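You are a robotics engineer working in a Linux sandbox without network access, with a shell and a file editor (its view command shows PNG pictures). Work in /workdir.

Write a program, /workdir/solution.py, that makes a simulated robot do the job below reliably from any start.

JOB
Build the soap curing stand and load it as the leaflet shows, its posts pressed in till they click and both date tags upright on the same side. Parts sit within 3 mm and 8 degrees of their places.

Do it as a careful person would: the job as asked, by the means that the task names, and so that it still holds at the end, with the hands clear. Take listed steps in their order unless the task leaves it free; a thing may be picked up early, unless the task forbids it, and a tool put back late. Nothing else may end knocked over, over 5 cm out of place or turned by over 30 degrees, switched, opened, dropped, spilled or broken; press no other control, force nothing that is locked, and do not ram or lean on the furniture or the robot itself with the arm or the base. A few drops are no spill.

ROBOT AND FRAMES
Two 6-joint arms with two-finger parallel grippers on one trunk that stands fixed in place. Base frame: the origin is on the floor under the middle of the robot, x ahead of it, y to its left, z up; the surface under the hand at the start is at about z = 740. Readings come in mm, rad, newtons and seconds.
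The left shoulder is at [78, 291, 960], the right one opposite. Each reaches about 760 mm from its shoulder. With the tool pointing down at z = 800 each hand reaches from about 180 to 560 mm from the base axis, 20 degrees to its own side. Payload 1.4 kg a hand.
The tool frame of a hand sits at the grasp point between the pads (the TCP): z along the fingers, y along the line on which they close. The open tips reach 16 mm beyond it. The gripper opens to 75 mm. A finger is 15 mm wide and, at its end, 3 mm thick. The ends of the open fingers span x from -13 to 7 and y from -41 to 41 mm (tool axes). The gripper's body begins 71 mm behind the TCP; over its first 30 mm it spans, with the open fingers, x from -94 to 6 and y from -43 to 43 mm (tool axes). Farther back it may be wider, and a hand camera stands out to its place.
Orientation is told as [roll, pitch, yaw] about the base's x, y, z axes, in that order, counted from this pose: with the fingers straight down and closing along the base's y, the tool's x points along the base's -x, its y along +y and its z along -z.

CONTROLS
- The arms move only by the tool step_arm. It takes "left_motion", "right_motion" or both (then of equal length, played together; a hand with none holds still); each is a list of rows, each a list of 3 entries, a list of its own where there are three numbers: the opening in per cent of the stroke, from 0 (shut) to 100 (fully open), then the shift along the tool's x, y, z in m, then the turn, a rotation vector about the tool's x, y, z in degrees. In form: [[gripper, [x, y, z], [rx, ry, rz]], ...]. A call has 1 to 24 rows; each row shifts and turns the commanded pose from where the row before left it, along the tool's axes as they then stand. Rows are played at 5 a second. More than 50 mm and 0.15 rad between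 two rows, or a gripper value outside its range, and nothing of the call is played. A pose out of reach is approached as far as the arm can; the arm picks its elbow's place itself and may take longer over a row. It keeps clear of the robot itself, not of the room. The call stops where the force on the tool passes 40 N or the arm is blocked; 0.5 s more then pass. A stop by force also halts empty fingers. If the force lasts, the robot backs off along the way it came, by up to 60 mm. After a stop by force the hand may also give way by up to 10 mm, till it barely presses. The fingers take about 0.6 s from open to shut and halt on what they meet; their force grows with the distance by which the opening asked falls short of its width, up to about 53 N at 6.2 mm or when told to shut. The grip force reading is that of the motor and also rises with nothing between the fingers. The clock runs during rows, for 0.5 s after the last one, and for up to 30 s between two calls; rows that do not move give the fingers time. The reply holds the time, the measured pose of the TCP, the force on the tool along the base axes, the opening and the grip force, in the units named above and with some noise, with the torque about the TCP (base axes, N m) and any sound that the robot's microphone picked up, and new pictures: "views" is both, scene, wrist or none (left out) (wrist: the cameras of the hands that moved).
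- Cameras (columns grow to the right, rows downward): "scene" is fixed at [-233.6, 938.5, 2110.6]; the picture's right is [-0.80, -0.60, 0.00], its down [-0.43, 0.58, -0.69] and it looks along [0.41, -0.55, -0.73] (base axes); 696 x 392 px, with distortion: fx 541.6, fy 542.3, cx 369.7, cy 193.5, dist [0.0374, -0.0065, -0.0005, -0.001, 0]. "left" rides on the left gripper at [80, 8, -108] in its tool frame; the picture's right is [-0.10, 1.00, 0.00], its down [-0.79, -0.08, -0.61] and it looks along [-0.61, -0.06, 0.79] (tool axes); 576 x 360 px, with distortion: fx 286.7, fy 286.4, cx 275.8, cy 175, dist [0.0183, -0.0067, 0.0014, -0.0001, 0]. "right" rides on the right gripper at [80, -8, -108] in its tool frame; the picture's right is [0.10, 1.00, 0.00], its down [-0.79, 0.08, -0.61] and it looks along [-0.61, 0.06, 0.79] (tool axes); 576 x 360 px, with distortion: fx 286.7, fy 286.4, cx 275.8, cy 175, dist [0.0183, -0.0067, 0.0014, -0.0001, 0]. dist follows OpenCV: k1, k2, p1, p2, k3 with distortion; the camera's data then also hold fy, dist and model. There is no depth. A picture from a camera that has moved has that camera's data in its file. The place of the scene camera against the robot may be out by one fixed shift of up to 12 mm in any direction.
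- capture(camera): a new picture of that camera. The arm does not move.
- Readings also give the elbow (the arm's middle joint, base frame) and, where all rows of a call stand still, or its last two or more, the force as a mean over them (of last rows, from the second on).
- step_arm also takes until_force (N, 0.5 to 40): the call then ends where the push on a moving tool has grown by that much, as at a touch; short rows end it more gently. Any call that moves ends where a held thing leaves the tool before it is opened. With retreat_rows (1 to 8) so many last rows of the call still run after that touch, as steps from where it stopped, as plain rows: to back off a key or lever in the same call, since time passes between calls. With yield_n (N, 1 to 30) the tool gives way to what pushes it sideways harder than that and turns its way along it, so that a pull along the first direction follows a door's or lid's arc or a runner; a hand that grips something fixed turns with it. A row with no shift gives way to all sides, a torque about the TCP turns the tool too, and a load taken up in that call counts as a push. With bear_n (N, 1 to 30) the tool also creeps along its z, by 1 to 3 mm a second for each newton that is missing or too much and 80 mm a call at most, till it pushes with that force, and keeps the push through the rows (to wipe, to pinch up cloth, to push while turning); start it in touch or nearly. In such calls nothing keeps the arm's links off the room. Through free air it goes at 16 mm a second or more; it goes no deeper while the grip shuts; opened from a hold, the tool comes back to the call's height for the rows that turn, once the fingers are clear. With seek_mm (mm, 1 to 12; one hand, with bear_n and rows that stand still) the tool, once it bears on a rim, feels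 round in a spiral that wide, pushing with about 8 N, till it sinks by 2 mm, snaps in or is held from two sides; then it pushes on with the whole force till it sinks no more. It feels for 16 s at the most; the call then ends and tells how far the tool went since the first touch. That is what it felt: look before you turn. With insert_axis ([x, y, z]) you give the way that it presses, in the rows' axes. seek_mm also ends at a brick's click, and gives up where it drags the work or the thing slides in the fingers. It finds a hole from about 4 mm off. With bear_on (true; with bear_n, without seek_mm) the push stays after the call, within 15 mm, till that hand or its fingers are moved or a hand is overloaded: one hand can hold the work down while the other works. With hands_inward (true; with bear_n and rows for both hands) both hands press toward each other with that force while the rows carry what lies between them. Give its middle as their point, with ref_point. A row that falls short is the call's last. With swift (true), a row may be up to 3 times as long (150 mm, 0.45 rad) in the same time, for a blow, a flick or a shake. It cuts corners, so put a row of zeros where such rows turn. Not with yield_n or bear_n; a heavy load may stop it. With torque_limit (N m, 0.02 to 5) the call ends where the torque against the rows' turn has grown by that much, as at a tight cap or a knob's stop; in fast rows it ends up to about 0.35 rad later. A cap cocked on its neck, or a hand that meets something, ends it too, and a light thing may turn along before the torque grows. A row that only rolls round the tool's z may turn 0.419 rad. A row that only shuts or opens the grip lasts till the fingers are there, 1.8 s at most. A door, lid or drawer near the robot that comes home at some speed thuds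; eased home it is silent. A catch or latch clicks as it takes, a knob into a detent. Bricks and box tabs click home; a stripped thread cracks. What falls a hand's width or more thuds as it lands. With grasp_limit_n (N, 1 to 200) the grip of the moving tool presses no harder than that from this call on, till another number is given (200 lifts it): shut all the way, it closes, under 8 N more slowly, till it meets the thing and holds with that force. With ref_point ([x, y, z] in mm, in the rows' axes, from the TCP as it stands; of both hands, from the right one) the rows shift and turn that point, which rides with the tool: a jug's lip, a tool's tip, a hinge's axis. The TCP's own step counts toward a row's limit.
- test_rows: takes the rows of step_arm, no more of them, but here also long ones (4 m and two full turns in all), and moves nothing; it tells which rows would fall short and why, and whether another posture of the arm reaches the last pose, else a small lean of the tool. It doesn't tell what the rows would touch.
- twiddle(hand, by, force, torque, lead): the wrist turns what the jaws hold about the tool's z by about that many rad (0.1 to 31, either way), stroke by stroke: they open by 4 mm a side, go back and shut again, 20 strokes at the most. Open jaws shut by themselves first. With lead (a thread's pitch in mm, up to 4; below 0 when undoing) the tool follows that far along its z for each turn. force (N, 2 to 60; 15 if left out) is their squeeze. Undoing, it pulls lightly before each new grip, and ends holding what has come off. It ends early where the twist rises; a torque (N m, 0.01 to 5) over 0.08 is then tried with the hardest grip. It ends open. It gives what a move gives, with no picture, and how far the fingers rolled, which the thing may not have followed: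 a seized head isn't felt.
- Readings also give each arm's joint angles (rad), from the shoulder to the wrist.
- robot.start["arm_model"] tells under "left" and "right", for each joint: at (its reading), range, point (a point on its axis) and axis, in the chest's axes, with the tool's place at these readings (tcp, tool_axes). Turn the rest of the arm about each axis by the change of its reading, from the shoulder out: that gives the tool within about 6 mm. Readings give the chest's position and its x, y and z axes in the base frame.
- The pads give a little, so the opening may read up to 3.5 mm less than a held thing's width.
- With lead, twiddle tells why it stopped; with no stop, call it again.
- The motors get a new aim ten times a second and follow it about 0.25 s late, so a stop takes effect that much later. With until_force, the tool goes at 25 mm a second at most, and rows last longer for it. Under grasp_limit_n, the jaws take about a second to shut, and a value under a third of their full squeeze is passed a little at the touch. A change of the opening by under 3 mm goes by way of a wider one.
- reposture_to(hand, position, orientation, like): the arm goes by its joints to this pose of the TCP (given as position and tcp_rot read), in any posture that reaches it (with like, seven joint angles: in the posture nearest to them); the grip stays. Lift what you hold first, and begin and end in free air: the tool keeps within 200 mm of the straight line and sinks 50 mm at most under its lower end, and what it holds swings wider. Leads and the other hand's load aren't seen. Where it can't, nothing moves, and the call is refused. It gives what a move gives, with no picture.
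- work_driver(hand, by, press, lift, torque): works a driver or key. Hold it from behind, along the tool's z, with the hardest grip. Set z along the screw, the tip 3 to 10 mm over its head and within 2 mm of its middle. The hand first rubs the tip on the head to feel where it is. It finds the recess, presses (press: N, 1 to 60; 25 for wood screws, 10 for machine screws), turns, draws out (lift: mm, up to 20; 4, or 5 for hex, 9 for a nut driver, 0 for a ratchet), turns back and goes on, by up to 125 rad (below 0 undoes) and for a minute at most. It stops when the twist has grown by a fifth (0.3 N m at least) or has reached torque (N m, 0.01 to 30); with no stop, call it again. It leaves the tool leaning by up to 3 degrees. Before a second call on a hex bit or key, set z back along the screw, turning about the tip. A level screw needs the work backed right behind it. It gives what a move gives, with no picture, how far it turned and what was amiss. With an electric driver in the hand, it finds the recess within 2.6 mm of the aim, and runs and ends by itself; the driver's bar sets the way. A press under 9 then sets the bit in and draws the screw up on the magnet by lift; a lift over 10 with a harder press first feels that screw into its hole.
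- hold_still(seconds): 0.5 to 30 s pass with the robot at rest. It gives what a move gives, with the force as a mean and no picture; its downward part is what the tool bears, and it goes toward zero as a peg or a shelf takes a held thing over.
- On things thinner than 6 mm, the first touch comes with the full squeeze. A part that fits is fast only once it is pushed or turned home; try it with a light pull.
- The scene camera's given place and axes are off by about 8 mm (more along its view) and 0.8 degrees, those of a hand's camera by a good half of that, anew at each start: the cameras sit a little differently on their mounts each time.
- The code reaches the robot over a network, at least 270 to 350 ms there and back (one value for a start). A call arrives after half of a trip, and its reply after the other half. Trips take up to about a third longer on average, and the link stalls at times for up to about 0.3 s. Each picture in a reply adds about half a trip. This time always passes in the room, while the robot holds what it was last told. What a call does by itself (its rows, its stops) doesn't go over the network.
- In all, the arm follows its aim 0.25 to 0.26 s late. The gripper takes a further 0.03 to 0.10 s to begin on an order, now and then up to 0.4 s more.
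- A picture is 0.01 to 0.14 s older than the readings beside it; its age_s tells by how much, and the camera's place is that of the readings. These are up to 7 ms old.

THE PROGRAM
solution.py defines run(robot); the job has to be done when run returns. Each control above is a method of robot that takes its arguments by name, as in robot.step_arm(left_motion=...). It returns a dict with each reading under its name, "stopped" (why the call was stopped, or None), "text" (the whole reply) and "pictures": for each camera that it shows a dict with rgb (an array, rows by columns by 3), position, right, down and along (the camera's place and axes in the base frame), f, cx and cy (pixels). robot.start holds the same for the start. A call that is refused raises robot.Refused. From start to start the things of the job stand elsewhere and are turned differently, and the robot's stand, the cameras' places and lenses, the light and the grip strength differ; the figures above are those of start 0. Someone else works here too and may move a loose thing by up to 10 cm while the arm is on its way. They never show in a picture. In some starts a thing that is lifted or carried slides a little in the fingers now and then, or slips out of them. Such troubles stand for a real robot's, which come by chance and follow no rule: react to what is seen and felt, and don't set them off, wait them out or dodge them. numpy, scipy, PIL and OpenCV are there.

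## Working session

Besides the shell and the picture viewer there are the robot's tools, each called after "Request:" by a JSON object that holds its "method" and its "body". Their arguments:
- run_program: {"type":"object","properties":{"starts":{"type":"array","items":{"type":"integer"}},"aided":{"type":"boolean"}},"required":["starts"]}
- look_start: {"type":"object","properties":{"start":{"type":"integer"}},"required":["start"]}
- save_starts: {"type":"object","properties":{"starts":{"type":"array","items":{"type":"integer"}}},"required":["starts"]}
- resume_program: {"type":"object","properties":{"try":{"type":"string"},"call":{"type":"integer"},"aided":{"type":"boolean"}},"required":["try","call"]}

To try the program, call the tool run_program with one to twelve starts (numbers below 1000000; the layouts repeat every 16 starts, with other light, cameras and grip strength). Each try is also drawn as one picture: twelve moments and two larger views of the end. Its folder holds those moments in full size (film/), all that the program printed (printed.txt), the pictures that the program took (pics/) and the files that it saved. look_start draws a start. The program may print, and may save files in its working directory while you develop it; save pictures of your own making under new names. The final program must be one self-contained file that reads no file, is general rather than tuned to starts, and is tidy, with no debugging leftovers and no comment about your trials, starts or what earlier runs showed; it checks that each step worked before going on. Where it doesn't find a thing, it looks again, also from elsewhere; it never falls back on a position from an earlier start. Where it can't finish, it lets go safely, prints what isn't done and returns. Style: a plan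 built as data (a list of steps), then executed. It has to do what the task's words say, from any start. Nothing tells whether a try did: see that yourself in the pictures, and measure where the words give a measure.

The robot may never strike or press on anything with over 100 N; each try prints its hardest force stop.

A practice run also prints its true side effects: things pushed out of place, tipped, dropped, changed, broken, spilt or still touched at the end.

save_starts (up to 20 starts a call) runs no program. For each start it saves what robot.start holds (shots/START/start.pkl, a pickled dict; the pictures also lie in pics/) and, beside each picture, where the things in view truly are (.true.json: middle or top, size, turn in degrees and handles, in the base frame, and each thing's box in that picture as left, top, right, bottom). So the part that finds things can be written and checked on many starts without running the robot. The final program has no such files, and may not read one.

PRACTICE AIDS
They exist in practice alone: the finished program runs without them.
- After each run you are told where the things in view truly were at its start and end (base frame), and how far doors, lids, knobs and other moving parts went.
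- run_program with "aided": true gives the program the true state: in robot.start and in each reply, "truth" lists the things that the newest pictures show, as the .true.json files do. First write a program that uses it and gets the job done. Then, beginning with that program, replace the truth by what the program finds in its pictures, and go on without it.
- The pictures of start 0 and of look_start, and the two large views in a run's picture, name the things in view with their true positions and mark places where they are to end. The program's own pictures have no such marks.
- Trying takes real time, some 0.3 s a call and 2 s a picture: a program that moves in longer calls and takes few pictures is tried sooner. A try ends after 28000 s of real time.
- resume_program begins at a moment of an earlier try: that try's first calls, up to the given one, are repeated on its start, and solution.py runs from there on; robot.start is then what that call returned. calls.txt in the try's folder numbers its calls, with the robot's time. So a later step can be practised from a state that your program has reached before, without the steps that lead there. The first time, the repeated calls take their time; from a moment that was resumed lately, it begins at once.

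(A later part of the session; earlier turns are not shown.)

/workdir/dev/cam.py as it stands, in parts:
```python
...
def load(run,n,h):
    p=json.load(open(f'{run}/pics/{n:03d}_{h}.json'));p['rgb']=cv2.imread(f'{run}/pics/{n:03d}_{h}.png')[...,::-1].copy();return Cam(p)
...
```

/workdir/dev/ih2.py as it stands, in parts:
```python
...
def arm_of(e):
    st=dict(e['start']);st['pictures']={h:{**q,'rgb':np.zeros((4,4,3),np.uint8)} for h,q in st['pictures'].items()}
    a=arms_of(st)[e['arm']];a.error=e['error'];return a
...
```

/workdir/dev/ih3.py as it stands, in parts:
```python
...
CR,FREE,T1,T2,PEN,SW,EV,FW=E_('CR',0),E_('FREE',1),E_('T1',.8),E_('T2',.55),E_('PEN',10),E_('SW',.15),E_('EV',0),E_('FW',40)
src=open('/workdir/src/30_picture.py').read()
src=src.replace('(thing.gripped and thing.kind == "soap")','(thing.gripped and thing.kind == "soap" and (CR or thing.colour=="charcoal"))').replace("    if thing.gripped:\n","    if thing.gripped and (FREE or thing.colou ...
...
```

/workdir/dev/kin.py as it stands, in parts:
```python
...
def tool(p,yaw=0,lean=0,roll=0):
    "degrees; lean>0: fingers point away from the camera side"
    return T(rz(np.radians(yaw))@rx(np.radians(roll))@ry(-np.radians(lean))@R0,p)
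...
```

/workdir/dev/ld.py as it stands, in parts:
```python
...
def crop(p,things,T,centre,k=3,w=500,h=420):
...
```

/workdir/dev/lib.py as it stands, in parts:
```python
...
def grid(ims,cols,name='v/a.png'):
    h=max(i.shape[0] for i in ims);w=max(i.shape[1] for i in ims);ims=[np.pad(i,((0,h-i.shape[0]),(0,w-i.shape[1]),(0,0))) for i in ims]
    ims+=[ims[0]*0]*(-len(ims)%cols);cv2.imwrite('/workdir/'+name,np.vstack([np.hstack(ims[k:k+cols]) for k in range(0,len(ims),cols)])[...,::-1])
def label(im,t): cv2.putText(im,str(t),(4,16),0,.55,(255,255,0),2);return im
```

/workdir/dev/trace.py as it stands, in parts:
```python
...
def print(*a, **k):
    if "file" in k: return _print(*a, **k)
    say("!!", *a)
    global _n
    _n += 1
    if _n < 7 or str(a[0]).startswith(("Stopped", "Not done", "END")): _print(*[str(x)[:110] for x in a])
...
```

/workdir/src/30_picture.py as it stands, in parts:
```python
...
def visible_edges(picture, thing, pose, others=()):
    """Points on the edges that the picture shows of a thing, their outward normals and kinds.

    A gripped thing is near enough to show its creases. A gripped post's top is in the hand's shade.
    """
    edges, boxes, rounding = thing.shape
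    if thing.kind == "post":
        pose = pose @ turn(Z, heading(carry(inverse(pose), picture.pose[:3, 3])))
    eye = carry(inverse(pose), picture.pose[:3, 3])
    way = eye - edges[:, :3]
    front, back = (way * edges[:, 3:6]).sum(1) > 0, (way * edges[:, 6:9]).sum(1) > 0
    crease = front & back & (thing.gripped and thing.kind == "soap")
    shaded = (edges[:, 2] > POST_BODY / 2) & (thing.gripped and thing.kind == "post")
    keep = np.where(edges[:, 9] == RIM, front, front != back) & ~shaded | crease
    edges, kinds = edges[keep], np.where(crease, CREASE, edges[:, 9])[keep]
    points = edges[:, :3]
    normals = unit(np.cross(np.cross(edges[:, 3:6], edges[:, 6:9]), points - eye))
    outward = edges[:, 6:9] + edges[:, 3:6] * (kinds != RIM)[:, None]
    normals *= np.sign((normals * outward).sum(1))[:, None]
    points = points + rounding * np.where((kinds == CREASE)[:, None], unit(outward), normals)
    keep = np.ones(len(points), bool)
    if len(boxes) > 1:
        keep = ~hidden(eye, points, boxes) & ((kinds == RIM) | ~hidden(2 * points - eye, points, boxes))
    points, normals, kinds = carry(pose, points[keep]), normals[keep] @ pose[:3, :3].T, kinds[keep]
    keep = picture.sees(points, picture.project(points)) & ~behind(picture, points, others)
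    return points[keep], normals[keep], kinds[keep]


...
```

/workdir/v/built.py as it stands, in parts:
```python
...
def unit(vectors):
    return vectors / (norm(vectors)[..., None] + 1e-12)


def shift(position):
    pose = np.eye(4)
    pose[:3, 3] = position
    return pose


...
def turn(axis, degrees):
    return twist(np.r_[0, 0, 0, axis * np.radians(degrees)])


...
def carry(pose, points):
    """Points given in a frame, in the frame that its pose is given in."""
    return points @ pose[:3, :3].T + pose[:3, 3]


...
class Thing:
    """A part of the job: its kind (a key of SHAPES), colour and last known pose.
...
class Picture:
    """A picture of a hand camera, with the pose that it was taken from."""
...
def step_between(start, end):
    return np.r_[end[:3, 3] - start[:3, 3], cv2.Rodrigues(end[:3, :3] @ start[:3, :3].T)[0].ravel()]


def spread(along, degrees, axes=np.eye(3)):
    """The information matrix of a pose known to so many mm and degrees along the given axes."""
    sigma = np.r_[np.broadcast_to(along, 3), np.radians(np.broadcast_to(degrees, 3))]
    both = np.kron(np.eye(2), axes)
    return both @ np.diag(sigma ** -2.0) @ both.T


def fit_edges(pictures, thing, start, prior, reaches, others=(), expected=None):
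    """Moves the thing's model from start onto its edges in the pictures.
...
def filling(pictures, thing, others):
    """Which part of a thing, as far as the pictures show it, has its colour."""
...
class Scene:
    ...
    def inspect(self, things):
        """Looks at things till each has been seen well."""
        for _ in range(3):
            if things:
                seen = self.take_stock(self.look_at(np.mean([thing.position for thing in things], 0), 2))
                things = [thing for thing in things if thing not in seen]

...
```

```bash
cd /workdir/dev; sed -i "s/(CR or thing.colour==\"charcoal\"))/(CR>0 or thing.colour==\"charcoal\"))/" ih3.py; cat > q5.py <<'E'
from ih3 import *
d,n=sys.argv[1],int(sys.argv[2])
for e in pickle.load(open('/workdir/v/ih_%s.pkl'%d,'rb')):
    for s in e['steps']:
        if s['n']==n:
            a=arm_of(e);anchor=e['hold'];a.width=s['width'];p=Picture({**s['shot'],'rgb':cv2.imdecode(s['shot']['rgb'],1)},a);near=[Thing(*x) for x in s['near']]
            t=Thing(e['kind'],e['colour'],None,True);tool=p.tool;side=unit(np.cross(tool[:3,1],Z));print(s['truth'],(tool@anchor)[:3,3])
            prior,reaches=spread((2,.5,2),(1,2,1),tool[:3,:3]),(8,6,4,3,2,2);F=[]
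            for dd,w,ss in itertools.product((-10,0,10,20),range(-48,49,12),(-24,-12,0,12,24)):
                f=fit_edges([p],t,shift(ss*side-dd*Z)@tool@turn(Y,w)@anchor,prior,reaches,near);t.pose=f.pose
                F.append((130*f.support/(f.samples+10),filling([p],t,near),f,(dd,w,ss)))
            F.sort(key=lambda x:-x[0]-40*x[1]);ims=[]
            for x in F[:10]:
                print('%.0f %.2f n%d'%(x[0],x[1],x[2].samples),x[3],step_between(tool@anchor,x[2].pose)*[1,1,1,57,57,57])
            for x in F[:4]:
                t.pose=x[2].pose;ims.append(crop(p,[t],near,carry(p.tool,np.array([18,0,10.])),2.5,370,520))
            grid(ims,4)
E
timeout 100 python q5.py 017_start4 138; grep -n "#13[0-9] \|#12[5-9] " -A2 ../runs/017_start4/log.txt | cut -c1-200 | head -50
```

```text
{'name': 'fresh charcoal soap', 'centre': [606.0, -1.0, 819.0], 'size': [22.0, 70.0, 50.0], 'yaw': 88.0, 'tilt': 0, 'foot_top_z': [794.0, 844.0]} [580.26   0.85 816.96]
80 1.00 n48 (0, 0, 24) [23.44 -0.14 -1.23 -0.15 -0.56  0.05]
71 1.00 n48 (0, 0, 12) [12.33 -0.11 -1.69 -0.15 -1.02  0.12]
68 1.00 n48 (10, 12, 12) [11.18 -0.13 -9.22 -0.16 13.56  0.26]
66 0.97 n78 (10, -24, 24) [ 25.91   0.06  -7.22  -0.78 -20.48   0.45]
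64 1.00 n90 (0, 12, 0) [-1.28  0.21 -1.67 -0.2  12.24  0.68]
63 1.00 n48 (10, 12, 24) [ 22.36  -0.06 -11.39  -0.07  12.11  -0.03]
61 0.95 n117 (10, -12, 0) [  0.8    0.25  -6.21  -0.47 -14.04   0.47]
58 1.00 n90 (10, -12, 24) [ 24.46   0.05  -5.42  -0.73 -15.37   0.45]
60 0.91 n117 (10, -12, -12) [-11.33   0.16  -6.59  -0.47 -13.11   0.65]
55 1.00 n117 (0, -12, 24) [ 25.03   0.2    3.48  -0.41 -10.23   0.89]
180:   #125 t248/227/22 r n2  [ 563.1 -159.8  808.4] F [ 0.4 -0.3  0.6] w 21.6 21.4  
181-  sunk to 2 [ 0.3 -0.1  3.   0.  -0.2  0.2]
182:   #126 t250/229/22 r n2  [ 565.2 -159.4  805. ] F [-6.  -1.1  5.2] w 21.6 21.3  
183-  sunk to -3 [ 2.7  0.3 -0.   0.2 -0.7  0.1]
184:   #127 picture right
185-  load [ 1.  -0.   0.  -0.3  0.3  0. ] share 0.77 n45 rel [ 3.8  0.8  0.6 -0.1 -0.5  0.1]
186-  tray [ 2.1  1.  -1.5  0.2  0.4 -0.2]
--
188:   #128 t252/233/22 r n1  [ 565.2 -158.7  805.8] F [ 0.8 -0.9  0.2] w 29.6 0.0  
189:   #129 t254/234/22 r n5  [ 550.1 -157.9  835. ] F [ 1.3 -0.2 -1.8] w 29.6 0.1  
190:   #130 picture right
191-  tray [ 0.8  2.7 -0.8  0.2  0.3 -0. ]
192-MOVE charcoal soap [716.3 162.8 762.8] left w22 lean 51>52 askew 40 cost 6.3 SEAT [583.6  -0.8 789. ]
193:   #131 t259/238/23 r n15  [ 251.  -440.7 1022.7] F [ 1.6 -0.3  0.7] w 29.6 0.0  
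194:   #132 t264/240/23 l n18  [689.9 179.7 828.4] F [ 2.2 -0.9  0.3] w 74.7 0.1  
195:   #133 picture left
196-  confirm charcoal soap [-6.   2.  -1.6  0.   0.6  2.1] share 0.45 n60
197:   #134 t267/242/23 l n13 until=18 [706.2 168.3 769.4] F [-7.1  1.1  1.8] w 74.7 0.1  
198:   #135 t271/244/23 l n1 grasp=25 [706.2 168.4 768.3] F [0.2 0.1 0.5] w 21.9 21.0  
199:   #136 t273/246/23 l n4  [703.7 167.2 789.9] F [-0.8  0.3 -1.7] w 21.9 21.6  
200:   #137 t277/250/23 l n16  [574.5   1.9 823.2] F [-0.8  1.3 -0.2] w 21.8 21.4  
201:   #138 picture left
202-  load [ 1.  -0.5 -0.7  0.1 -4.4  0. ] share 0.60 n78 rel [-2.4  1.2 27.3  0.5 -4.3 -0.3]
203-  tray [-0.3  0.4 -3.7  0.1  0.4  0.3]
204:   #139 t279/253/23 l n5  [580.7   1.7 817.4] F [-4.3  2.3  0.4] w 21.8 21.6  
205-   #140 picture left
206-  load [ 0.1  0.1 -0.  -0.3 -0.1  0.1] share 0.62 n78 rel [ 4.3  1.3 23.5 -0.5 -0.8  0.3]
```

```bash
cd /workdir/dev; python - <<'E'
from ed import sub
import inspect;print(inspect.getsource(sub))
E
python - <<'E'
s=open('/workdir/src/30_picture.py').read()
old=s[s.index("    way = eye - edges[:, :3]\n"):s.index("    shaded =")]
new='''    way = unit(eye - edges[:, :3])
    facing = np.stack([(way * edges[:, 3:6]).sum(1), (way * edges[:, 6:9]).sum(1)])
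    front, back = facing > 0
    crease = (facing.min(0) > 0.12) & (thing.gripped and thing.colour == "charcoal")
'''
s=s.replace(old,new).replace("A gripped thing is near enough to show its creases.","Gripped charcoal shows its creases better than its outline.")
open('/workdir/src/30_picture.py','w').write(s)
E
(for o in "EV=1 SW=0.8 T2=0.6" "EV=1 SW=0.8 T2=0.7"; do env $o timeout 200 python ih3.py; done > ../v/o1.txt &  for o in "EV=1 SW=0.8 T2=0.7 PEN=6" "EV=1 SW=0.8 T2=0.66 V=1"; do env $o timeout 200 python ih3.py; done > ../v/o2.txt; wait); cat ../v/o1.txt ../v/o2.txt
```

```text
def sub(p,*pairs):
    p='/workdir/'+p;s=open(p).read()
    for a,b in zip(pairs[::2],pairs[1::2]):
        assert s.count(a)==1,(p,a,s.count(a));s=s.replace(a,b)
    open(p,'w').write(s)

{'T2': '0.6', 'SW': '0.8', 'EV': '1'} n, bad new/old, gross new/old [204.  10.  47.   0.  30.] 36s []
{'T2': '0.7', 'SW': '0.8', 'EV': '1'} n, bad new/old, gross new/old [204.  12.  47.   1.  30.] 73s ['415#134cl 10/5']
{'T2': '0.7', 'PEN': '6', 'SW': '0.8', 'EV': '1'} n, bad new/old, gross new/old [204.  12.  47.   3.  31.] 71s ['415#129cl 4/7', '415#134cl 2/12', '415#136cl 6/8']
    7_start4 48 0 clay soap new 1/0 old 2/1 s0.75 n78 s0 0.71 gain 9 nf26 [ 1.  0. -5.  0. -1. -0.]
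    7_start4 138 0 char soap new 4/0 old 25/4 s0.74 n48 s0 0.42 gain 52 nf206 [23. -0. -1. -0. -1.  0.]
BAD 7_start4 151 3 char soap new 7/1 old 27/3 s0.76 n36 s0 0.76 gain 0 nf26 [ 0.  0.  0. -0.  0. -0.]
BAD 7_start4 157 4 char soap new 8/1 old 28/2 s0.77 n36 s0 0.77 gain 0 nf26 [-0.  0. -0.  0. -0. -0.]
BAD 7_start4 162 5 char soap new 8/3 old 27/1 s0.78 n36 s0 0.78 gain 0 nf26 [ 0.  0. -0.  0. -0. -0.]
BAD 7_start4 168 6 char soap new 9/4 old 28/0 s0.76 n34 s0 0.76 gain 0 nf26 [ 0.  0. -0.  0. -0. -0.]
BAD 7_start4 585 2 rose soap new 6/0 old 7/6 s0.62 n66 s0 0.62 gain 0 nf206 [ 1. -0.  0.  0. -1. -0.]
    7_start4 631 0 rose soap new 5/1 old 4/0 s0.66 n78 s0 0.57 gain 29 nf206 [ 9. -0.  2. -1. -2.  1.]
    7_start4 696 0 rose soap new 2/0 old 2/0 s0.74 n78 s0 0.56 gain 32 nf26 [ 1.  0. -7.  0.  0. -0.]
BAD 7_start9 102 0 clay soap new 2/3 old 2/3 s0.80 n78 s0 0.26 gain 81 nf26 [ 4.  0. 11. -0. -5.  0.]
BAD 7_start9 104 1 clay soap new 2/4 old 2/4 s0.84 n78 s0 0.84 gain 0 nf1 [-0.  0.  0.  0. -0.  0.]
BAD 7_start9 112 2 clay soap new 2/3 old 1/4 s0.84 n62 s0 0.84 gain 0 nf1 [1. 0. 0. 0. 0. 0.]
    7_start9 446 0 rose soap new 5/0 old 5/0 s0.76 n78 s0 0.40 gain 54 nf206 [ 9.  0. -0.  0. -2.  0.]
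BAD 4_start15 129 1 clay soap new 7/2 old 3/7 s0.67 n44 s0 0.67 gain 0 nf26 [ 1.  0.  2.  0.  1. -1.]
BAD 4_start15 134 3 clay soap new 4/4 old 4/2 s0.80 n78 s0 0.80 gain 0 nf26 [ 0.  0. -0.  0. -0. -0.]
    7_start3 407 0 char soap new 2/1 old 11/22 s0.77 n90 s0 0.64 gain 22 nf26 [ 4.  0. -8.  0.  0.  0.]
    4_start1 124 0 clay soap new 2/0 old 2/0 s0.83 n78 s0 0.69 gain 16 nf26 [ 5.  0.  3.  1. -0. -0.]
{'T2': '0.66', 'SW': '0.8', 'EV': '1'} n, bad new/old, gross new/old [204.  10.  47.   0.  30.] 48s []
```

```bash
cd /workdir/dev; export EV=1 SW=0.8 T2=0.6 V=1; (KIND=tag OUT=v/a.png timeout 300 python ih3.py > ../v/o1.txt;KIND=deck OUT=v/sc1.png timeout 300 python ih3.py >> ../v/o1.txt ) &  KIND=post OUT=v/b.png timeout 400 python ih3.py > ../v/o2.txt; wait; cat ../v/o1.txt ../v/o2.txt
```

```text
BAD 7_start4 371 1 blue tag new 3/8 old 3/8 s0.89 n11 s0 0.74 gain 38 nf26 [-0. -4. -0. -9. -0. -0.]
BAD 7_start4 373 2 blue tag new 3/8 old 3/8 s0.89 n13 s0 0.89 gain 0 nf1 [ 0.  0. -0.  0. -0.  0.]
BAD 7_start4 376 3 blue tag new 3/8 old 3/8 s0.71 n19 s0 0.71 gain 0 nf26 [-0. -0. -0.  0. -0. -0.]
BAD 7_start4 380 4 blue tag new 3/8 old 14/26 s0.48 n6 s0 0.48 gain 0 nf206 [ 0.  0.  0. -0.  0.  0.]
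BAD 7_start4 382 5 blue tag new 3/8 old 14/26 s0.40 n5 s0 0.40 gain 0 nf206 [ 0.  0.  0. -0.  0.  0.]
BAD 7_start4 384 6 blue tag new 1/8 old 2/15 s0.64 n13 s0 0.64 gain 0 nf26 [ 0.  0.  0.  0. -0.  0.]
    7_start4 719 0 oran tag new 5/0 old 6/0 s0.85 n37 s0 0.68 gain 24 nf26 [ 0.  0. -6.  0.  0.  0.]
BAD 7_start9 226 1 blue tag new 11/1 old 4/1 s0.16 n3 s0 0.00 gain 32 nf206 [ 0.  0. 10. -0.  0.  0.]
    6_start0 97 1 blue tag new 3/1 old 1/1 s0.79 n41 s0 0.71 gain 12 nf26 [ 0.  0. -5. -0.  0.  0.]
BAD 7_start3 801 2 oran tag new 5/4 old 3/1 s0.82 n43 s0 0.82 gain 0 nf1 [-0. -1. -0. -0.  0. -0.]
BAD 7_start3 803 3 oran tag new 5/5 old 6/5 s0.85 n43 s0 0.85 gain 0 nf1 [-0. -1. -0. -0.  0. -0.]
BAD 7_start3 817 0 oran tag new 3/6 old 11/7 s0.80 n42 s0 0.27 gain 86 nf26 [ -2.  -7.   5. -18.   1.  -2.]
BAD 7_start3 823 1 oran tag new 7/7 old 24/37 s0.70 n9 s0 0.30 gain 61 nf26 [ -1.  -5.   9. -18.   2.  -2.]
BAD 7_start3 829 2 oran tag new 7/10 old 25/41 s0.62 n8 s0 0.62 gain 0 nf26 [-0. -0.  0. -0.  0. -0.]
BAD 7_start3 836 3 oran tag new 6/9 old 24/40 s0.67 n9 s0 0.67 gain 0 nf26 [-0. -0.  0. -0. -0. -0.]
BAD 7_start3 843 4 oran tag new 7/10 old 25/42 s0.62 n9 s0 0.62 gain 0 nf26 [-0. -0.  0. -0. -0. -0.]
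BAD 7_start3 849 5 oran tag new 7/10 old 25/41 s0.60 n9 s0 0.60 gain 0 nf206 [-0. -0.  0. -0. -0. -0.]
BAD 7_start3 856 6 oran tag new 6/10 old 25/41 s0.60 n9 s0 0.60 gain 0 nf26 [-0. -0.  0. -0. -0. -0.]
{'T2': '0.6', 'SW': '0.8', 'EV': '1'} n, bad new/old, gross new/old [43. 16. 14. 13. 13.] 14s ['74#371bl 3/8', '74#373bl 3/8', '74#376bl 3/8', '74#380bl 3/8', '74#382bl 3/8', '74#384bl 1/8', '79#226bl 11/1', '73#823or 7/7', '73#829or 7/10', '73#836or 6/9', '73#843or 7/10', '73#849or 7/10', '73#856or 6/10']
BAD 7_start9 326 0 wood deck new 6/1 old 32/36 s0.49 n161 s0 0.44 gain 5 nf206 [ 0. -2.  2. -0.  0.  0.]
BAD 7_start3 583 0 wood deck new 6/0 old 6/0 s0.46 n166 s0 0.46 gain 0 nf206 [ 0.  1.  2.  0. -0. -1.]
BAD 7_start3 585 1 wood deck new 7/0 old 7/0 s0.47 n166 s0 0.47 gain 0 nf206 [ 0.  1.  2.  0. -0. -1.]
BAD 7_start3 589 2 wood deck new 7/0 old 7/0 s0.45 n166 s0 0.45 gain 0 nf206 [ 0.  0.  1. -1. -0. -1.]
BAD 7_start3 593 3 wood deck new 6/0 old 6/0 s0.50 n162 s0 0.50 gain 0 nf206 [-0. -1.  2. -1. -0. -0.]
BAD 7_start3 604 5 wood deck new 6/1 old 6/1 s0.52 n154 s0 0.52 gain 0 nf206 [-0. -1.  2. -2. -0. -0.]
BAD 7_start3 610 6 wood deck new 6/0 old 6/0 s0.46 n160 s0 0.46 gain 0 nf206 [ 0.  0.  2. -0. -0. -0.]
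{'T2': '0.6', 'SW': '0.8', 'EV': '1'} n, bad new/old, gross new/old [12.  7.  9.  0.  3.] 28s []
{'T2': '0.6', 'SW': '0.8', 'EV': '1'} n, bad new/old, gross new/old [2. 0. 0. 0. 0.] 9s []
```

```bash
cd /workdir/dev; export EV=1 SW=0.8 T2=0.6; python - <<'E'
from ih3 import *
ims=[]
for d in '017_start4 017_start9 016_start0 016_start11 017_start3 014_start1 014_start12 016_start6 016_start7'.split():
    for e in pickle.load(open('/workdir/v/ih_%s.pkl'%d,'rb')):
        if e['kind']!='tag': continue
        a=arm_of(e);anchor=e['hold']
        for k,s in enumerate(e['steps'][:2]):
            a.width=s['width'];p=Picture({**s['shot'],'rgb':cv2.imdecode(s['shot']['rgb'],1)},a);near=[Thing(*x) for x in s['near']]
            t=Thing('tag',e['colour'],p.tool@anchor,True)
            if k==0 or s['n'] in (371,226): ims.append(label(crop(p,[t],near,carry(p.tool,np.array([10,0,20.])),2.4,300,330),'%s %d lean %d'%(d[2]+d[9:],s['n'],np.degrees(np.arctan2(-p.tool[2,0],-p.tool[2,2])))))
print(len(ims));grid(ims[:15],5)
E
```

```text
15
```

View /workdir/v/a.png

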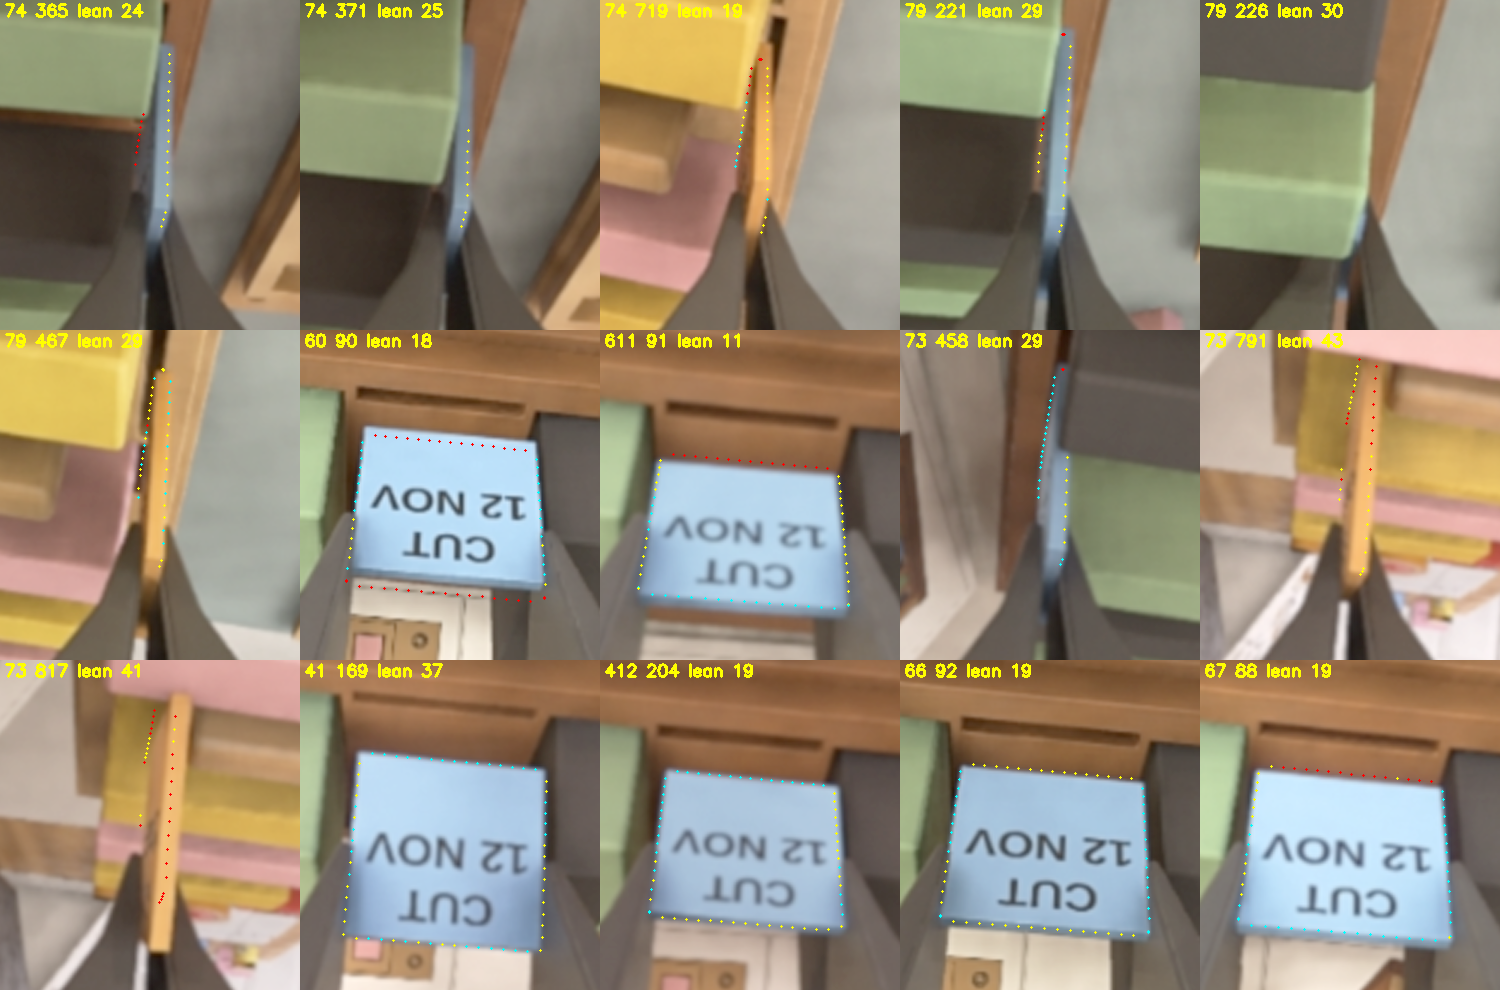

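```bash
cd /workdir/runs; for r in 017_start4 017_start9 017_start3; do echo == $r; awk '/^MOVE/{p=($3=="tag")} p' $r/log.txt | grep -v "^   #" | cut -c1-170 | head -46; done
```

```text
== 017_start4
MOVE blue tag [ 396.2 -473.6  767.1] right w3 lean 25>25 askew 0 cost 1.0 SEAT [ 547.6 -121.9  784. ]
  confirm blue tag [ 2.1 -1.6  0.5 -0.  -0.1  0.2] share 0.83 n66
  load [-0.4 -0.6  0.4 -0.2 -0.  -0.5] share 0.61 n26 rel [-0.4 -2.  29.  -0.7  0.3 -0.6]
  tray [ 0.2 -1.4 -0.2  0.1 -0.   0.1]
  sunk to 7 [ 0.2 -0.2 12.4  0.2 -0.4  0. ]
  load [ 0.2 -3.2 -0.5 -8.7 -0.3  0.2] share 0.89 n11 rel [-0.4 -3.7 11.8 -8.5 -0.7  0.2]
  tray None
  PECK blue tag 11.8 
  sunk to 16 [ 1.1 -4.1 15.5 -8.5 -0.7  0.1]
  load [ 0.   0.  -0.   0.1 -0.1  0. ] share 0.89 n13 rel [-0.  -4.1 15.6 -8.4 -0.7  0.2]
  tray None
  sunk to 26 [ 1.  -3.3 26.  -8.4 -1.   0.2]
  load [-0.  -0.1 -0.1  0.   0.  -0. ] share 0.71 n19 rel [-0.7 -0.6 24.5 -0.3  0.4  0.1]
  tray None
  sunk to 7 [ 1.7  0.3  9.1 -0.  -0.6  0.1]
  sunk to 2 [ 0.5  2.5  7.4  0.9 -0.3  0.2]
  load [  0.2 -12.5  -5.2 -36.5  -0.2   0.1] share 0.48 n14 rel [ -0.1  -9.7   2.5 -35.5  -0.5   0.3]
  tray None
  sunk to -3 [  0.8  -9.7   2.2 -35.5  -0.6   0.3]
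  load [ 0.   0.   0.1 -0.   0.   0. ] share 0.57 n11 rel [  0.   -9.4   2.6 -35.5  -0.5   0.3]
  tray None
  PECK blue tag 2.3 
  sunk to 16 [  0.  -10.7  12.9 -35.8  -0.2   0.5]
  load [-0.1 12.4  2.9 12.2 -0.2  0.1] share 0.44 n16 rel [ -1.1   1.8  16.2 -23.6  -0.3   0.6]
  tray None
!! Trying again: the blue tag has moved too far in the fingers
MOVE blue tag [ 547.7 -121.7  799.6] right w2 lean 34>57 askew 0 cost 5.0 SEAT [ 544.2 -122.   790.1]
  load [-1.9 10.8  2.1 35.   0.1  7.5] share 0.63 n23 rel [-1.9  6.6 30.7 34.1  0.3  7.3]
  tray None
  load [-0.4 -5.2  5.2 -8.4  0.2 -2.4] share 0.79 n38 rel [-0.7 -0.9 29.1 -7.6 -0.4 -2. ]
  tray [-0.3  0.2 -0.8 -0.  -0.1  0. ]
  load [ 0.1  0.  -0.1  0.1 -0.1 -0. ] share 0.67 n38 rel [-3.2 -2.4 20.1 -0.6  0.8 -1.1]
  tray [ 1.3  0.7  0.   0.  -0.1 -0. ]
  sunk to 1 [-0.9  1.5  3.2  0.2  0.1 -0. ]
  sunk to -4 [-0.3  1.9 -1.   0.3 -0.1  0. ]
  load [-0.  -0.2 -0.2  0.   0.1  0. ] share 0.88 n16 rel [-1.2  1.6 -1.2  0.3  0.1  0. ]
  tray [ 0.7  1.2  0.4  0.1 -0.1  0. ]
  HOME blue tag -1.5 
  tray [ 1.3  0.7  0.1  0.1 -0.2 -0.1]
  STOCK [('base', 0), ('deck', 1), ('post', 0), ('clay s', 'S'), ('clay s', 'S'), ('clay s', 'S'), ('charco', 'S'), ('charco', 'S'), ('charco', 'S'), ('blue t', 'S')]
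MOVE orange tag [ 396.2 -382.7  766.4] right w3 lean 19>20 askew 0 cost 1.7 SEAT [ 545.3 -122.   878.8]
  confirm orange tag [ 2.5 -2.3  0.4 -0.   0.2 -0.1] share 0.73 n66
  load [  0.3 -11.5 -29.7 -11.8   0.1  -1.8] share 0.30 n37 rel [-0.3 -2.  26.7 -0.4 -0.  -0.6]
  tray [-1.5  1.2  0.4 -0.   0.   0. ]
  sunk to 2 [ 1.3  1.3  3.2 -0.  -0.3  0.3]
  sunk to -3 [ 1.2  2.1  0.1  0.1 -0.4  0.2]
== 017_start9
MOVE blue tag [ 395.5 -422.9  767.2] right w3 lean 29>29 askew 0 cost 1.1 SEAT [547.4 -71.8 784. ]
  confirm blue tag [ 2.2 -2.6  0.5 -0.1 -0.  -0.1] share 0.88 n66
  load [-0.3 -1.1 -0.6 -0.1  0.2 -0.1] share 0.74 n30 rel [-1.4 -1.1 28.4 -0.3  0.3 -0.1]
  tray [ 0.7  0.  -0.   0.1 -0.   0.2]
  sunk to 7 [ 0.2  0.7  6.7  0.1 -0.  -0. ]
  sunk to 2 [ 0.5  0.6  1.2  0.1 -0.1 -0.1]
  sunk to -3 [ 0.2  1.  -0.6  0.1 -0.1 -0.1]
  load [  0.5 -22.6   0.1 -47.9  -0.    0.1] share 0.18 n9 rel [ 0.4  2.1 -0.4  0.3 -0.  -0.1]
  tray None
  HOME blue tag -0.6 
  tray None
  STOCK [('base', 0), ('deck', 1), ('post', 0), ('clay s', 'S'), ('clay s', 'S'), ('charco', 'S'), ('charco', 'S'), ('charco', 'S'), ('blue t', 'S'), ('clay s', 'S')]
MOVE orange tag [ 395.6 -333.2  767.7] right w3 lean 29>29 askew 0 cost 2.0 SEAT [546.6 -71.8 874. ]
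  confirm orange tag [ 2.8  0.8 -0.  -0.1 -0.4 -0.6] share 0.71 n66
  load [-0.4 -0.   0.5 -0.   0.1 -0.1] share 0.49 n37 rel [-1.5 -0.6 28.7 -0.2  0.  -0.6]
  tray [1.4 0.7 1.3 0.  0.1 0.2]
  sunk to 7 [ 0.4 -0.5  5.5 -0.  -0.1  0.2]
  sunk to 2 [ 0.5  0.2  1.1 -0.  -0.   0.2]
  sunk to -3 [ 0.4  0.3 -1.8  0.1 -0.3  0.1]
  load [  0.4  -8.6  -0.6 -23.7  -0.3  -1.8] share 0.33 n14 rel [ 0.3  1.5 -1.3  0.2 -0.2  0.1]
  tray None
  HOME orange tag -1.8 
  tray None
  STOCK [('base', 0), ('deck', 'S'), ('honey ', 'S'), ('honey ', 'S'), ('honey ', 'S'), ('rose s', 'S'), ('rose s', 'S'), ('rose s', 'S'), ('orange', 'S')]
!! END calls 481 cpu 80 troubles 1 seated 19
== 017_start3
MOVE blue tag [ 345.  -422.4  767.6] right w3 lean 29>29 askew 0 cost 1.4 SEAT [571.6 -81.4 784. ]
  confirm blue tag [ 0.8 -1.5  0.3 -0.1  0.   0.4] share 0.76 n66
  load [-0.3 -0.9 -0.6  0.  -0.  -0.2] share 0.97 n31 rel [-1.2 -2.2 27.5  0.   0.1 -0.2]
  tray [-0.3  0.5  0.8  0.   0.1  0.1]
  sunk to 7 [0.6 0.2 9.3 0.1 0.1 0.1]
  sunk to 2 [ 1.3  0.6  3.6 -0.1  0.2 -0. ]
  sunk to -3 [ 1.1 -0.  -0.9 -0.1  0.   0. ]
  load [ 0.9 12.5  6.2 35.7 -3.1  3. ] share 0.34 n9 rel [ 0.9  0.1 -0.9 -0.1 -0.   0.1]
  tray [ 0.5 -0.2  0.   0.1  0.1  0.1]
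  HOME blue tag -0.0 
  tray [ 1.5 -0.3  0.1  0.1  0.2 -0. ]
  STOCK [('deck', 1), ('base', 0), ('clay s', 'S'), ('clay s', 'S'), ('clay s', 'S'), ('charco', 'S'), ('charco', 'S'), ('charco', 'S'), ('blue t', 'S')]
MOVE orange tag [ 345.3 -332.5  767.3] right w3 lean 40>40 askew 0 cost 2.9 SEAT [571.6 -81.4 874. ]
  confirm orange tag [ 1.6 -0.   0.2 -0.  -0.2 -0.2] share 0.58 n66
  load [ -0.8 -13.8  -2.9 -24.1   2.1  -1.2] share 0.34 n38 rel [-7.  12.4 41.3  3.7  0.6  1.1]
  MISLAY deck [536.5 -78.1 846. ]
!! Trying again: the deck is not seen in its place
  STOCK [('base', 0), ('deck', 'S'), ('honey ', 'S'), ('honey ', 'S'), ('honey ', 'S'), ('rose s', 'S'), ('rose s', 'S'), ('rose s', 'S')]
  FOUND [] lost []
MOVE orange tag [ 490.8 -203.5  991. ] right w2 lean 34>39 askew 0 cost 2.2 SEAT [571.6 -81.4 874. ]
  load [-0.5 -2.8 -0.2 -8.4  0.6 -1. ] share 0.69 n43 rel [ 9.3  6.1 40.7 -5.9 -2.7  0.8]
  tray None
!! Trying again: the orange tag has moved too far in the fingers
MOVE orange tag [581.1 -75.3 914.7] right w2 lean 42>48 askew 0 cost 0.9 STAGE [ 412.6 -101.1  766. ]
  load [-0.1 -0.2 -0.4  0.3 -0.   0. ] share 0.88 n43 rel [-18.4 -10.   25.9  -2.2   3.1  -0.9]
  load [-0.  -0.1  0.   0.  -0.   0. ] share 0.89 n43 rel [-0.1 -0.9 20.7 -0.4  0.2 -0.3]
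  sunk to 3 [ 0.7 -1.4  1.9 -0.3  0.1 -0.4]
  sunk to -3 [ 0.4  1.9 -1.   0.5  0.3 -0.2]
  sunk to -7 [ 0.5  3.5 -1.7  1.2  0.2 -0.3]
  sunk to -4 [ 0.8  3.7 -1.   1.4  0.1 -0.3]
  confirm orange tag [-0.4 11.9  0.2  0.  -0.2 -0.8] share 0.80 n66
MOVE orange tag [412.9 -85.5 765.2] right w3 lean 41>40 askew 0 cost 2.5 SEAT [571.6 -81.4 874. ]
  confirm orange tag [-1.5 -5.6 -0.8 -0.   0.3  0.6] share 0.78 n66
  load [ -1.8 -21.4   1.6 -47.8   3.9  -2.5] share 0.32 n47 rel [-6.8  7.  38.4  2.2  1.2  0.6]
  tray [-9.8 10.   0.   0.   0.  -0.8]
  sunk to 7 [ 4.1 -0.6 12.7  0.2 -1.4  0. ]
  load [ -3.  -22.1   2.4 -47.4   4.6  -5.1] share 0.33 n22 rel [ 3.8 -0.8 12.7  0.1 -1.4  0.1]
  tray None
  PECK orange tag 12.7 
  sunk to 16 [ 2.  -2.7 14.1 -0.4 -0.4 -0.1]
  sunk to 7 [ 0.   2.8 10.7  0.5 -0.8  0.1]
  load [ -1.3 -14.9  -3.5 -23.7   2.4  -2.2] share 0.22 n14 rel [ 0.1  2.7 10.7  0.4 -0.8  0.2]
  tray None
  PECK orange tag 10.7 
  sunk to 16 [-1.4  0.  13.5 -0.2  0.1 -0.2]
  sunk to 7 [-0.7  3.  11.6  1.  -0.1  0.2]
```

```bash
cd /workdir/runs; for r in 017_start4 017_start9 017_start3; do echo == $r; awk '/^MOVE/{if(m)print m" pecks "n" t "t-t0; m=$0; n=0;t0=t} /PECK/{n++} /^   #[0-9]+ t/{split(substr($2,2),a,"/");t=a[1]} /^!!/{print} END{print m" pecks "n}' $r/log.txt | sed 's/  */ /g' | cut -c1-170; done
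```

```text
== 017_start4
MOVE clay soap [ 467.4 -412. 770.3] right w22 lean 22>22 askew 0 cost 0.8 SEAT [ 583.9 -243. 789. ] pecks 0 t 39
MOVE charcoal soap [ 406.8 -572.6 763.2] right w22 lean 22>22 askew 0 cost 0.6 SEAT [ 583.9 -200.5 789. ] pecks 0 t 31
MOVE charcoal soap [ 484.6 -357.4 770.8] right w22 lean 29>30 askew 0 cost 0.7 SEAT [583.7 -85.9 789. ] pecks 0 t 28
MOVE clay soap [463.1 394.1 767.4] left w22 lean 44>45 askew 0 cost 2.3 SEAT [583.6 -43.3 789. ] pecks 0 t 35
MOVE clay soap [532.4 156.5 770.5] right w22 lean 53>52 askew 10 cost 2.8 SEAT [ 583.8 -158. 789. ] pecks 0 t 37
!! Trying again: the charcoal soap does not go into its place
MOVE charcoal soap [716.3 162.8 762.8] left w22 lean 51>52 askew 40 cost 6.3 SEAT [583.6 -0.8 789. ] pecks 18 t 130
!! Trying again: the charcoal soap does not go into its place
MOVE charcoal soap [580. 0.7 812.2] left w21 lean 47>47 askew 0 cost 2.3 SEAT [583.6 -0.8 789. ] pecks 18 t 107
MOVE charcoal soap [581. 2.5 809.6] left w21 lean 47>47 askew 0 cost 0.7 STAGE [521.7 118.1 771. ] pecks 0 t 10
MOVE charcoal soap [540.5 125.7 770.9] right w22 lean 51>52 askew 0 cost 1.9 SEAT [583.6 -0.8 789. ] pecks 0 t 40
!! Trying again: the blue tag has moved too far in the fingers
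MOVE blue tag [ 396.2 -473.6 767.1] right w3 lean 25>25 askew 0 cost 1.0 SEAT [ 547.6 -121.9 784. ] pecks 2 t 45
MOVE blue tag [ 547.7 -121.7 799.6] right w2 lean 34>57 askew 0 cost 5.0 SEAT [ 544.2 -122. 790.1] pecks 0 t 38
!! Trying again: the post is not seen in its place
MOVE post [383.9 149.4 801.7] right w18 lean 26>29 askew 0 cost 0.8 SEAT [ 618. -284. 805.] pecks 0 t 26
MOVE post [394.4 160.4 807.1] right w18 lean 29>29 askew 0 cost 0.8 SEAT [ 618. -284. 805.] pecks 0 t 39
MOVE post [386.4 247.9 801.4] left w18 lean 36>37 askew 0 cost 2.0 SEAT [617.5 40.2 805. ] pecks 0 t 13
MOVE post [396. 263.3 801.1] left w18 lean 36>37 askew 0 cost 1.6 SEAT [617.5 40.2 805. ] pecks 0 t 32
MOVE post [387. 94.7 801.2] right w18 lean 20>22 askew 0 cost 0.5 SEAT [ 550. -284. 805.] pecks 0 t 14
MOVE post [393.2 111.3 802.3] right w18 lean 20>22 askew 0 cost 0.1 SEAT [ 550. -284. 805.] pecks 0 t 29
MOVE post [385.5 198.3 802.4] left w18 lean 20>22 askew 0 cost 0.9 SEAT [549.5 40.2 805. ] pecks 0 t 8
MOVE post [398.1 210.3 802.2] left w18 lean 21>22 askew 0 cost 0.5 SEAT [549.5 40.2 805. ] pecks 0 t 41
MOVE deck [ 442.5 -120.7 746.6] right w10 lean 29>29 askew 0 cost 0.7 SEAT [ 583.7 -121.9 846. ] pecks 0 t 39
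MOVE honey soap [ 634.2 -404.8 769. ] right w22 lean 29>30 askew 0 cost 0.7 SEAT [ 583.9 -243. 879. ] pecks 2 t 36
MOVE honey soap [ 554.5 -511.4 769.9] right w22 lean 38>37 askew 0 cost 1.1 SEAT [ 583.8 -158. 879. ] pecks 0 t 30
!! Trying again: the rose soap slipped out of the fingers
MOVE rose soap [614.8 135.5 769.8] left w22 lean 45>45 askew 0 cost 1.6 SEAT [583.6 -0.8 879. ] pecks 0 t 28
MOVE rose soap [536.1 348.9 765.4] left w22 lean 45>45 askew 0 cost 1.2 SEAT [583.6 -0.8 879. ] pecks 3 t 50
MOVE honey soap [ 634.1 -477.8 770.5] right w22 lean 53>52 askew -10 cost 2.9 SEAT [583.6 -43.3 879. ] pecks 0 t 33
MOVE rose soap [584.5 333.6 768.7] left w22 lean 45>52 askew -20 cost 4.0 SEAT [583.7 -85.9 879. ] pecks 0 t 37
MOVE rose soap [563.6 160.5 754.9] left w70 lean 43>-45 askew 0 cost 7.4 STAGE [446.7 -16.9 771. ] pecks 0 t 31
!! Trying again: the rose soap slipped out of the fingers
MOVE rose soap [448.7 -20.3 774.8] right w22 lean 22>22 askew 0 cost 1.2 SEAT [ 583.9 -200.5 879. ] pecks 0 t 35
MOVE rose soap [475.2 49.1 759.6] right w70 lean 44>-45 askew 0 cost 6.8 STAGE [ 521.7 -511.9 771. ] pecks 0 t 34
MOVE rose soap [ 520.8 -512.3 773. ] right w22 lean 23>22 askew 0 cost 0.8 SEAT [ 583.9 -200.5 879. ] pecks 0 t 37
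!! END calls 733 cpu 103 troubles 6 seated 19
MOVE orange tag [ 396.2 -382.7 766.4] right w3 lean 19>20 askew 0 cost 1.7 SEAT [ 545.3 -122. 878.8] pecks 0
== 017_start9
MOVE charcoal soap [ 501. -311.2 770.4] right w22 lean 21>22 askew 0 cost 0.8 SEAT [ 583.4 -150.4 789. ] pecks 0 t 39
MOVE clay soap [528.4 354. 771.5] left w22 lean 37>37 askew 0 cost 1.3 SEAT [583.5 6.8 789. ] pecks 0 t 34
MOVE charcoal soap [667.3 340.4 766.7] left w22 lean 46>52 askew 0 cost 1.5 SEAT [583.5 49.3 789. ] pecks 0 t 30
MOVE clay soap [590.5 152.9 769.7] right w22 lean 52>52 askew 20 cost 4.2 SEAT [ 583.4 -192.9 789. ] pecks 0 t 44
MOVE charcoal soap [ 397.3 -540.5 751.7] right w70 lean 50>-37 askew 0 cost 8.5 SEAT [583.5 -35.8 789. ] pecks 1 t 51
!! Trying again: the clay soap was not gripped well
MOVE clay soap [ 684.5 -484.7 750.5] right w50 lean 44>45 askew 20 cost 16.4 STAGE [ 461.5 -311.8 757. ] pecks 0 t 27
MOVE clay soap [ 695.4 -503.7 751.3] right w70 lean 44>-45 askew 0 cost 10.9 STAGE [ 581.5 -581.8 765. ] pecks 0 t 34
MOVE clay soap [ 582.5 -581.1 768.7] right w70 lean 52>52 askew 0 cost 3.6 SEAT [ 583.4 -107.9 789. ] pecks 0 t 57
MOVE blue tag [ 395.5 -422.9 767.2] right w3 lean 29>29 askew 0 cost 1.1 SEAT [547.4 -71.8 784. ] pecks 0 t 44
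MOVE post [396.2 262.5 803.5] left w18 lean 29>29 askew 0 cost 1.4 SEAT [617.5 90.3 805. ] pecks 1 t 51
MOVE post [396. 209.9 803.5] right w18 lean 37>37 askew 0 cost 2.0 SEAT [ 617.4 -233.9 805. ] pecks 0 t 43
MOVE post [396.7 314.7 803.7] left w18 lean 21>22 askew 0 cost 0.5 SEAT [549.5 90.3 805. ] pecks 0 t 30
MOVE post [396. 158.1 802.4] right w18 lean 22>22 askew 0 cost 1.1 SEAT [ 549.4 -233.9 805. ] pecks 0 t 51
MOVE deck [433.2 -94.8 747.1] right w50 lean 0>0 askew 0 cost 5.2 STAGE [433.2 -94.8 746. ] pecks 0 t 32
MOVE deck [428.3 -93.4 748.7] right w10 lean 37>37 askew 0 cost 0.4 SEAT [583.5 -71.8 846. ] pecks 0 t 37
MOVE honey soap [ 525. -371.4 771.9] right w22 lean 22>22 askew 0 cost 0.4 SEAT [ 583.4 -192.9 879. ] pecks 0 t 27
MOVE honey soap [ 494.5 -512.8 771.7] right w22 lean 21>30 askew 0 cost 0.8 SEAT [ 583.4 -107.9 879. ] pecks 0 t 32
MOVE honey soap [ 660.2 -370.7 767.8] right w22 lean 37>45 askew 0 cost 1.1 SEAT [583.5 6.8 879. ] pecks 0 t 28
MOVE rose soap [480.2 201. 770.9] right w22 lean 52>52 askew 0 cost 1.5 SEAT [ 583.4 -150.4 879. ] pecks 0 t 30
MOVE rose soap [431.2 451.9 767.5] left w22 lean 29>30 askew 0 cost 1.7 SEAT [583.5 49.3 879. ] pecks 0 t 39
MOVE rose soap [600.3 241.7 771.7] left w22 lean 52>52 askew -20 cost 3.3 SEAT [583.5 -35.8 879. ] pecks 0 t 39
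!! END calls 481 cpu 80 troubles 1 seated 19
MOVE orange tag [ 395.6 -333.2 767.7] right w3 lean 29>29 askew 0 cost 2.0 SEAT [546.6 -71.8 874. ] pecks 0
== 017_start3
MOVE clay soap [550.8 232.7 772.8] left w22 lean 22>22 askew 0 cost 0.5 SEAT [553.3 43.9 789. ] pecks 0 t 41
MOVE clay soap [ 293. -280.9 766.2] right w22 lean 15>15 askew 0 cost 0.6 SEAT [ 548.8 -155.7 789. ] pecks 1 t 42
MOVE charcoal soap [ 374.5 -385.4 771.4] right w22 lean 15>15 askew 0 cost 0.5 SEAT [ 547.9 -198.2 789. ] pecks 5 t 90
!! Trying again: the charcoal soap has moved too far in the fingers
MOVE charcoal soap [ 566. -502.9 769. ] right w22 lean 22>22 askew 0 cost 0.7 SEAT [ 549.8 -113.2 789. ] pecks 3 t 47
MOVE charcoal soap [ 539.9 -114.2 807. ] right w21 lean 30>44 askew 0 cost 0.8 STAGE [ 547.6 -296.1 771. ] pecks 0 t 18
!! Trying again: the charcoal soap has moved too far in the fingers
MOVE charcoal soap [ 550.4 -295.4 770.9] right w22 lean 15>15 askew 0 cost 1.0 SEAT [ 549.8 -113.2 789. ] pecks 10 t 114
MOVE charcoal soap [ 528.9 -114.7 802.1] right w21 lean 27>33 askew 0 cost 0.7 STAGE [ 547.6 -296.1 771. ] pecks 0 t 19
MOVE charcoal soap [411.1 381.6 769.6] left w22 lean 35>29 askew 0 cost 1.3 SEAT [552.4 1.4 789. ] pecks 0 t 35
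MOVE clay soap [435.5 226.1 771.7] left w22 lean 37>37 askew 0 cost 1.4 SEAT [551.4 -41.1 789. ] pecks 0 t 32
!! Trying again: the charcoal soap has moved too far in the fingers
MOVE charcoal soap [ 551.1 -295.2 772.1] right w22 lean 15>15 askew 0 cost 1.8 SEAT [ 549.8 -113.2 789. ] pecks 5 t 95
MOVE charcoal soap [ 535.1 -117. 800.5] right w21 lean 14>-32 askew 0 cost 1.3 STAGE [ 547.6 -401.1 771. ] pecks 0 t 17
MOVE charcoal soap [ 562.1 -382.6 781. ] right w22 lean 16>15 askew 0 cost 2.2 SEAT [ 549.8 -113.2 789. ] pecks 2 t 94
MOVE blue tag [ 345. -422.4 767.6] right w3 lean 29>29 askew 0 cost 1.4 SEAT [571.6 -81.4 784. ] pecks 0 t 47
MOVE post [347.1 262.7 802.9] left w18 lean 21>22 askew 0 cost 1.1 SEAT [585.6 80.1 805. ] pecks 0 t 44
MOVE post [347.2 209.5 802.7] right w18 lean 29>29 askew 0 cost 1.3 SEAT [ 555. -242.7 805. ] pecks 3 t 78
MOVE post [347.8 314.6 803.6] left w18 lean 15>14 askew 0 cost 0.5 SEAT [517.9 86.5 805. ] pecks 0 t 40
MOVE post [346.7 157.7 802.1] right w18 lean 21>22 askew 0 cost 0.5 SEAT [ 487.3 -236.2 805. ] pecks 0 t 45
MOVE deck [ 417.7 -119.6 746.9] right w50 lean -14>-14 askew 0 cost 1.9 SEAT [536.5 -78.1 846. ] pecks 9 t 133
MOVE honey soap [ 460.9 -403.9 770.1] right w22 lean 15>15 askew 0 cost 0.2 SEAT [ 529.1 -156.3 879. ] pecks 0 t 29
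MOVE honey soap [ 394.6 -477.2 769.8] right w22 lean 29>29 askew 0 cost 0.8 SEAT [539.9 -42.2 879. ] pecks 1 t 40
MOVE honey soap [ 615.6 -321.2 766.6] right w22 lean 37>45 askew 0 cost 1.2 SEAT [547.9 42.5 879. ] pecks 0 t 32
!! Trying again: the rose soap slipped out of the fingers
MOVE rose soap [431.2 162.2 772.1] left w22 lean 51>52 askew 0 cost 1.9 SEAT [ 533.1 -114. 879. ] pecks 0 t 34
MOVE rose soap [427.3 165.2 771.5] left w22 lean 51>52 askew 0 cost 1.5 SEAT [ 533.1 -114. 879. ] pecks 0 t 29
MOVE rose soap [574.2 435.2 765.4] left w22 lean 29>29 askew 0 cost 1.6 SEAT [543.9 0.2 879. ] pecks 0 t 35
MOVE rose soap [462.1 293.9 771.3] right w22 lean 52>52 askew 0 cost 2.5 SEAT [ 525.1 -198.6 879. ] pecks 0 t 47
!! Trying again: the deck is not seen in its place
MOVE orange tag [ 345.3 -332.5 767.3] right w3 lean 40>40 askew 0 cost 2.9 SEAT [571.6 -81.4 874. ] pecks 0 t 36
!! Trying again: the orange tag has moved too far in the fingers
MOVE orange tag [ 490.8 -203.5 991. ] right w2 lean 34>39 askew 0 cost 2.2 SEAT [571.6 -81.4 874. ] pecks 0 t 5
MOVE orange tag [581.1 -75.3 914.7] right w2 lean 42>48 askew 0 cost 0.9 STAGE [ 412.6 -101.1 766. ] pecks 0 t 19
!! Trying again: the orange tag has moved too far in the fingers
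!! Trying again: there is no place for the orange tag
!! Trying again: there is no place for the orange tag
!! Trying again: there is no place for the orange tag
!! Trying again: there is no place for the orange tag
!! Trying again: there is no place for the orange tag
!! Trying again: there is no place for the orange tag
!! Trying again: there is no place for the orange tag
!! Trying again: there is no place for the orange tag
!! Trying again: there is no place for the orange tag
!! Trying again: there is no place for the orange tag
!! Trying again: there is no place for the orange tag
!! Trying again: there is no place for the orange tag
!! Trying again: there is no place for the orange tag
!! Stopped: too many tries have failed
!! Not done: put the orange tag into the deck
!! Trying again: there is no place for the orange tag
!! Trying again: there is no place for the orange tag
!! Trying again: there is no place for the orange tag
!! Trying again: there is no place for the orange tag
!! END calls 888 cpu 156 troubles 26 seated 18
MOVE orange tag [412.9 -85.5 765.2] right w3 lean 41>40 askew 0 cost 2.5 SEAT [571.6 -81.4 874. ] pecks 11
```

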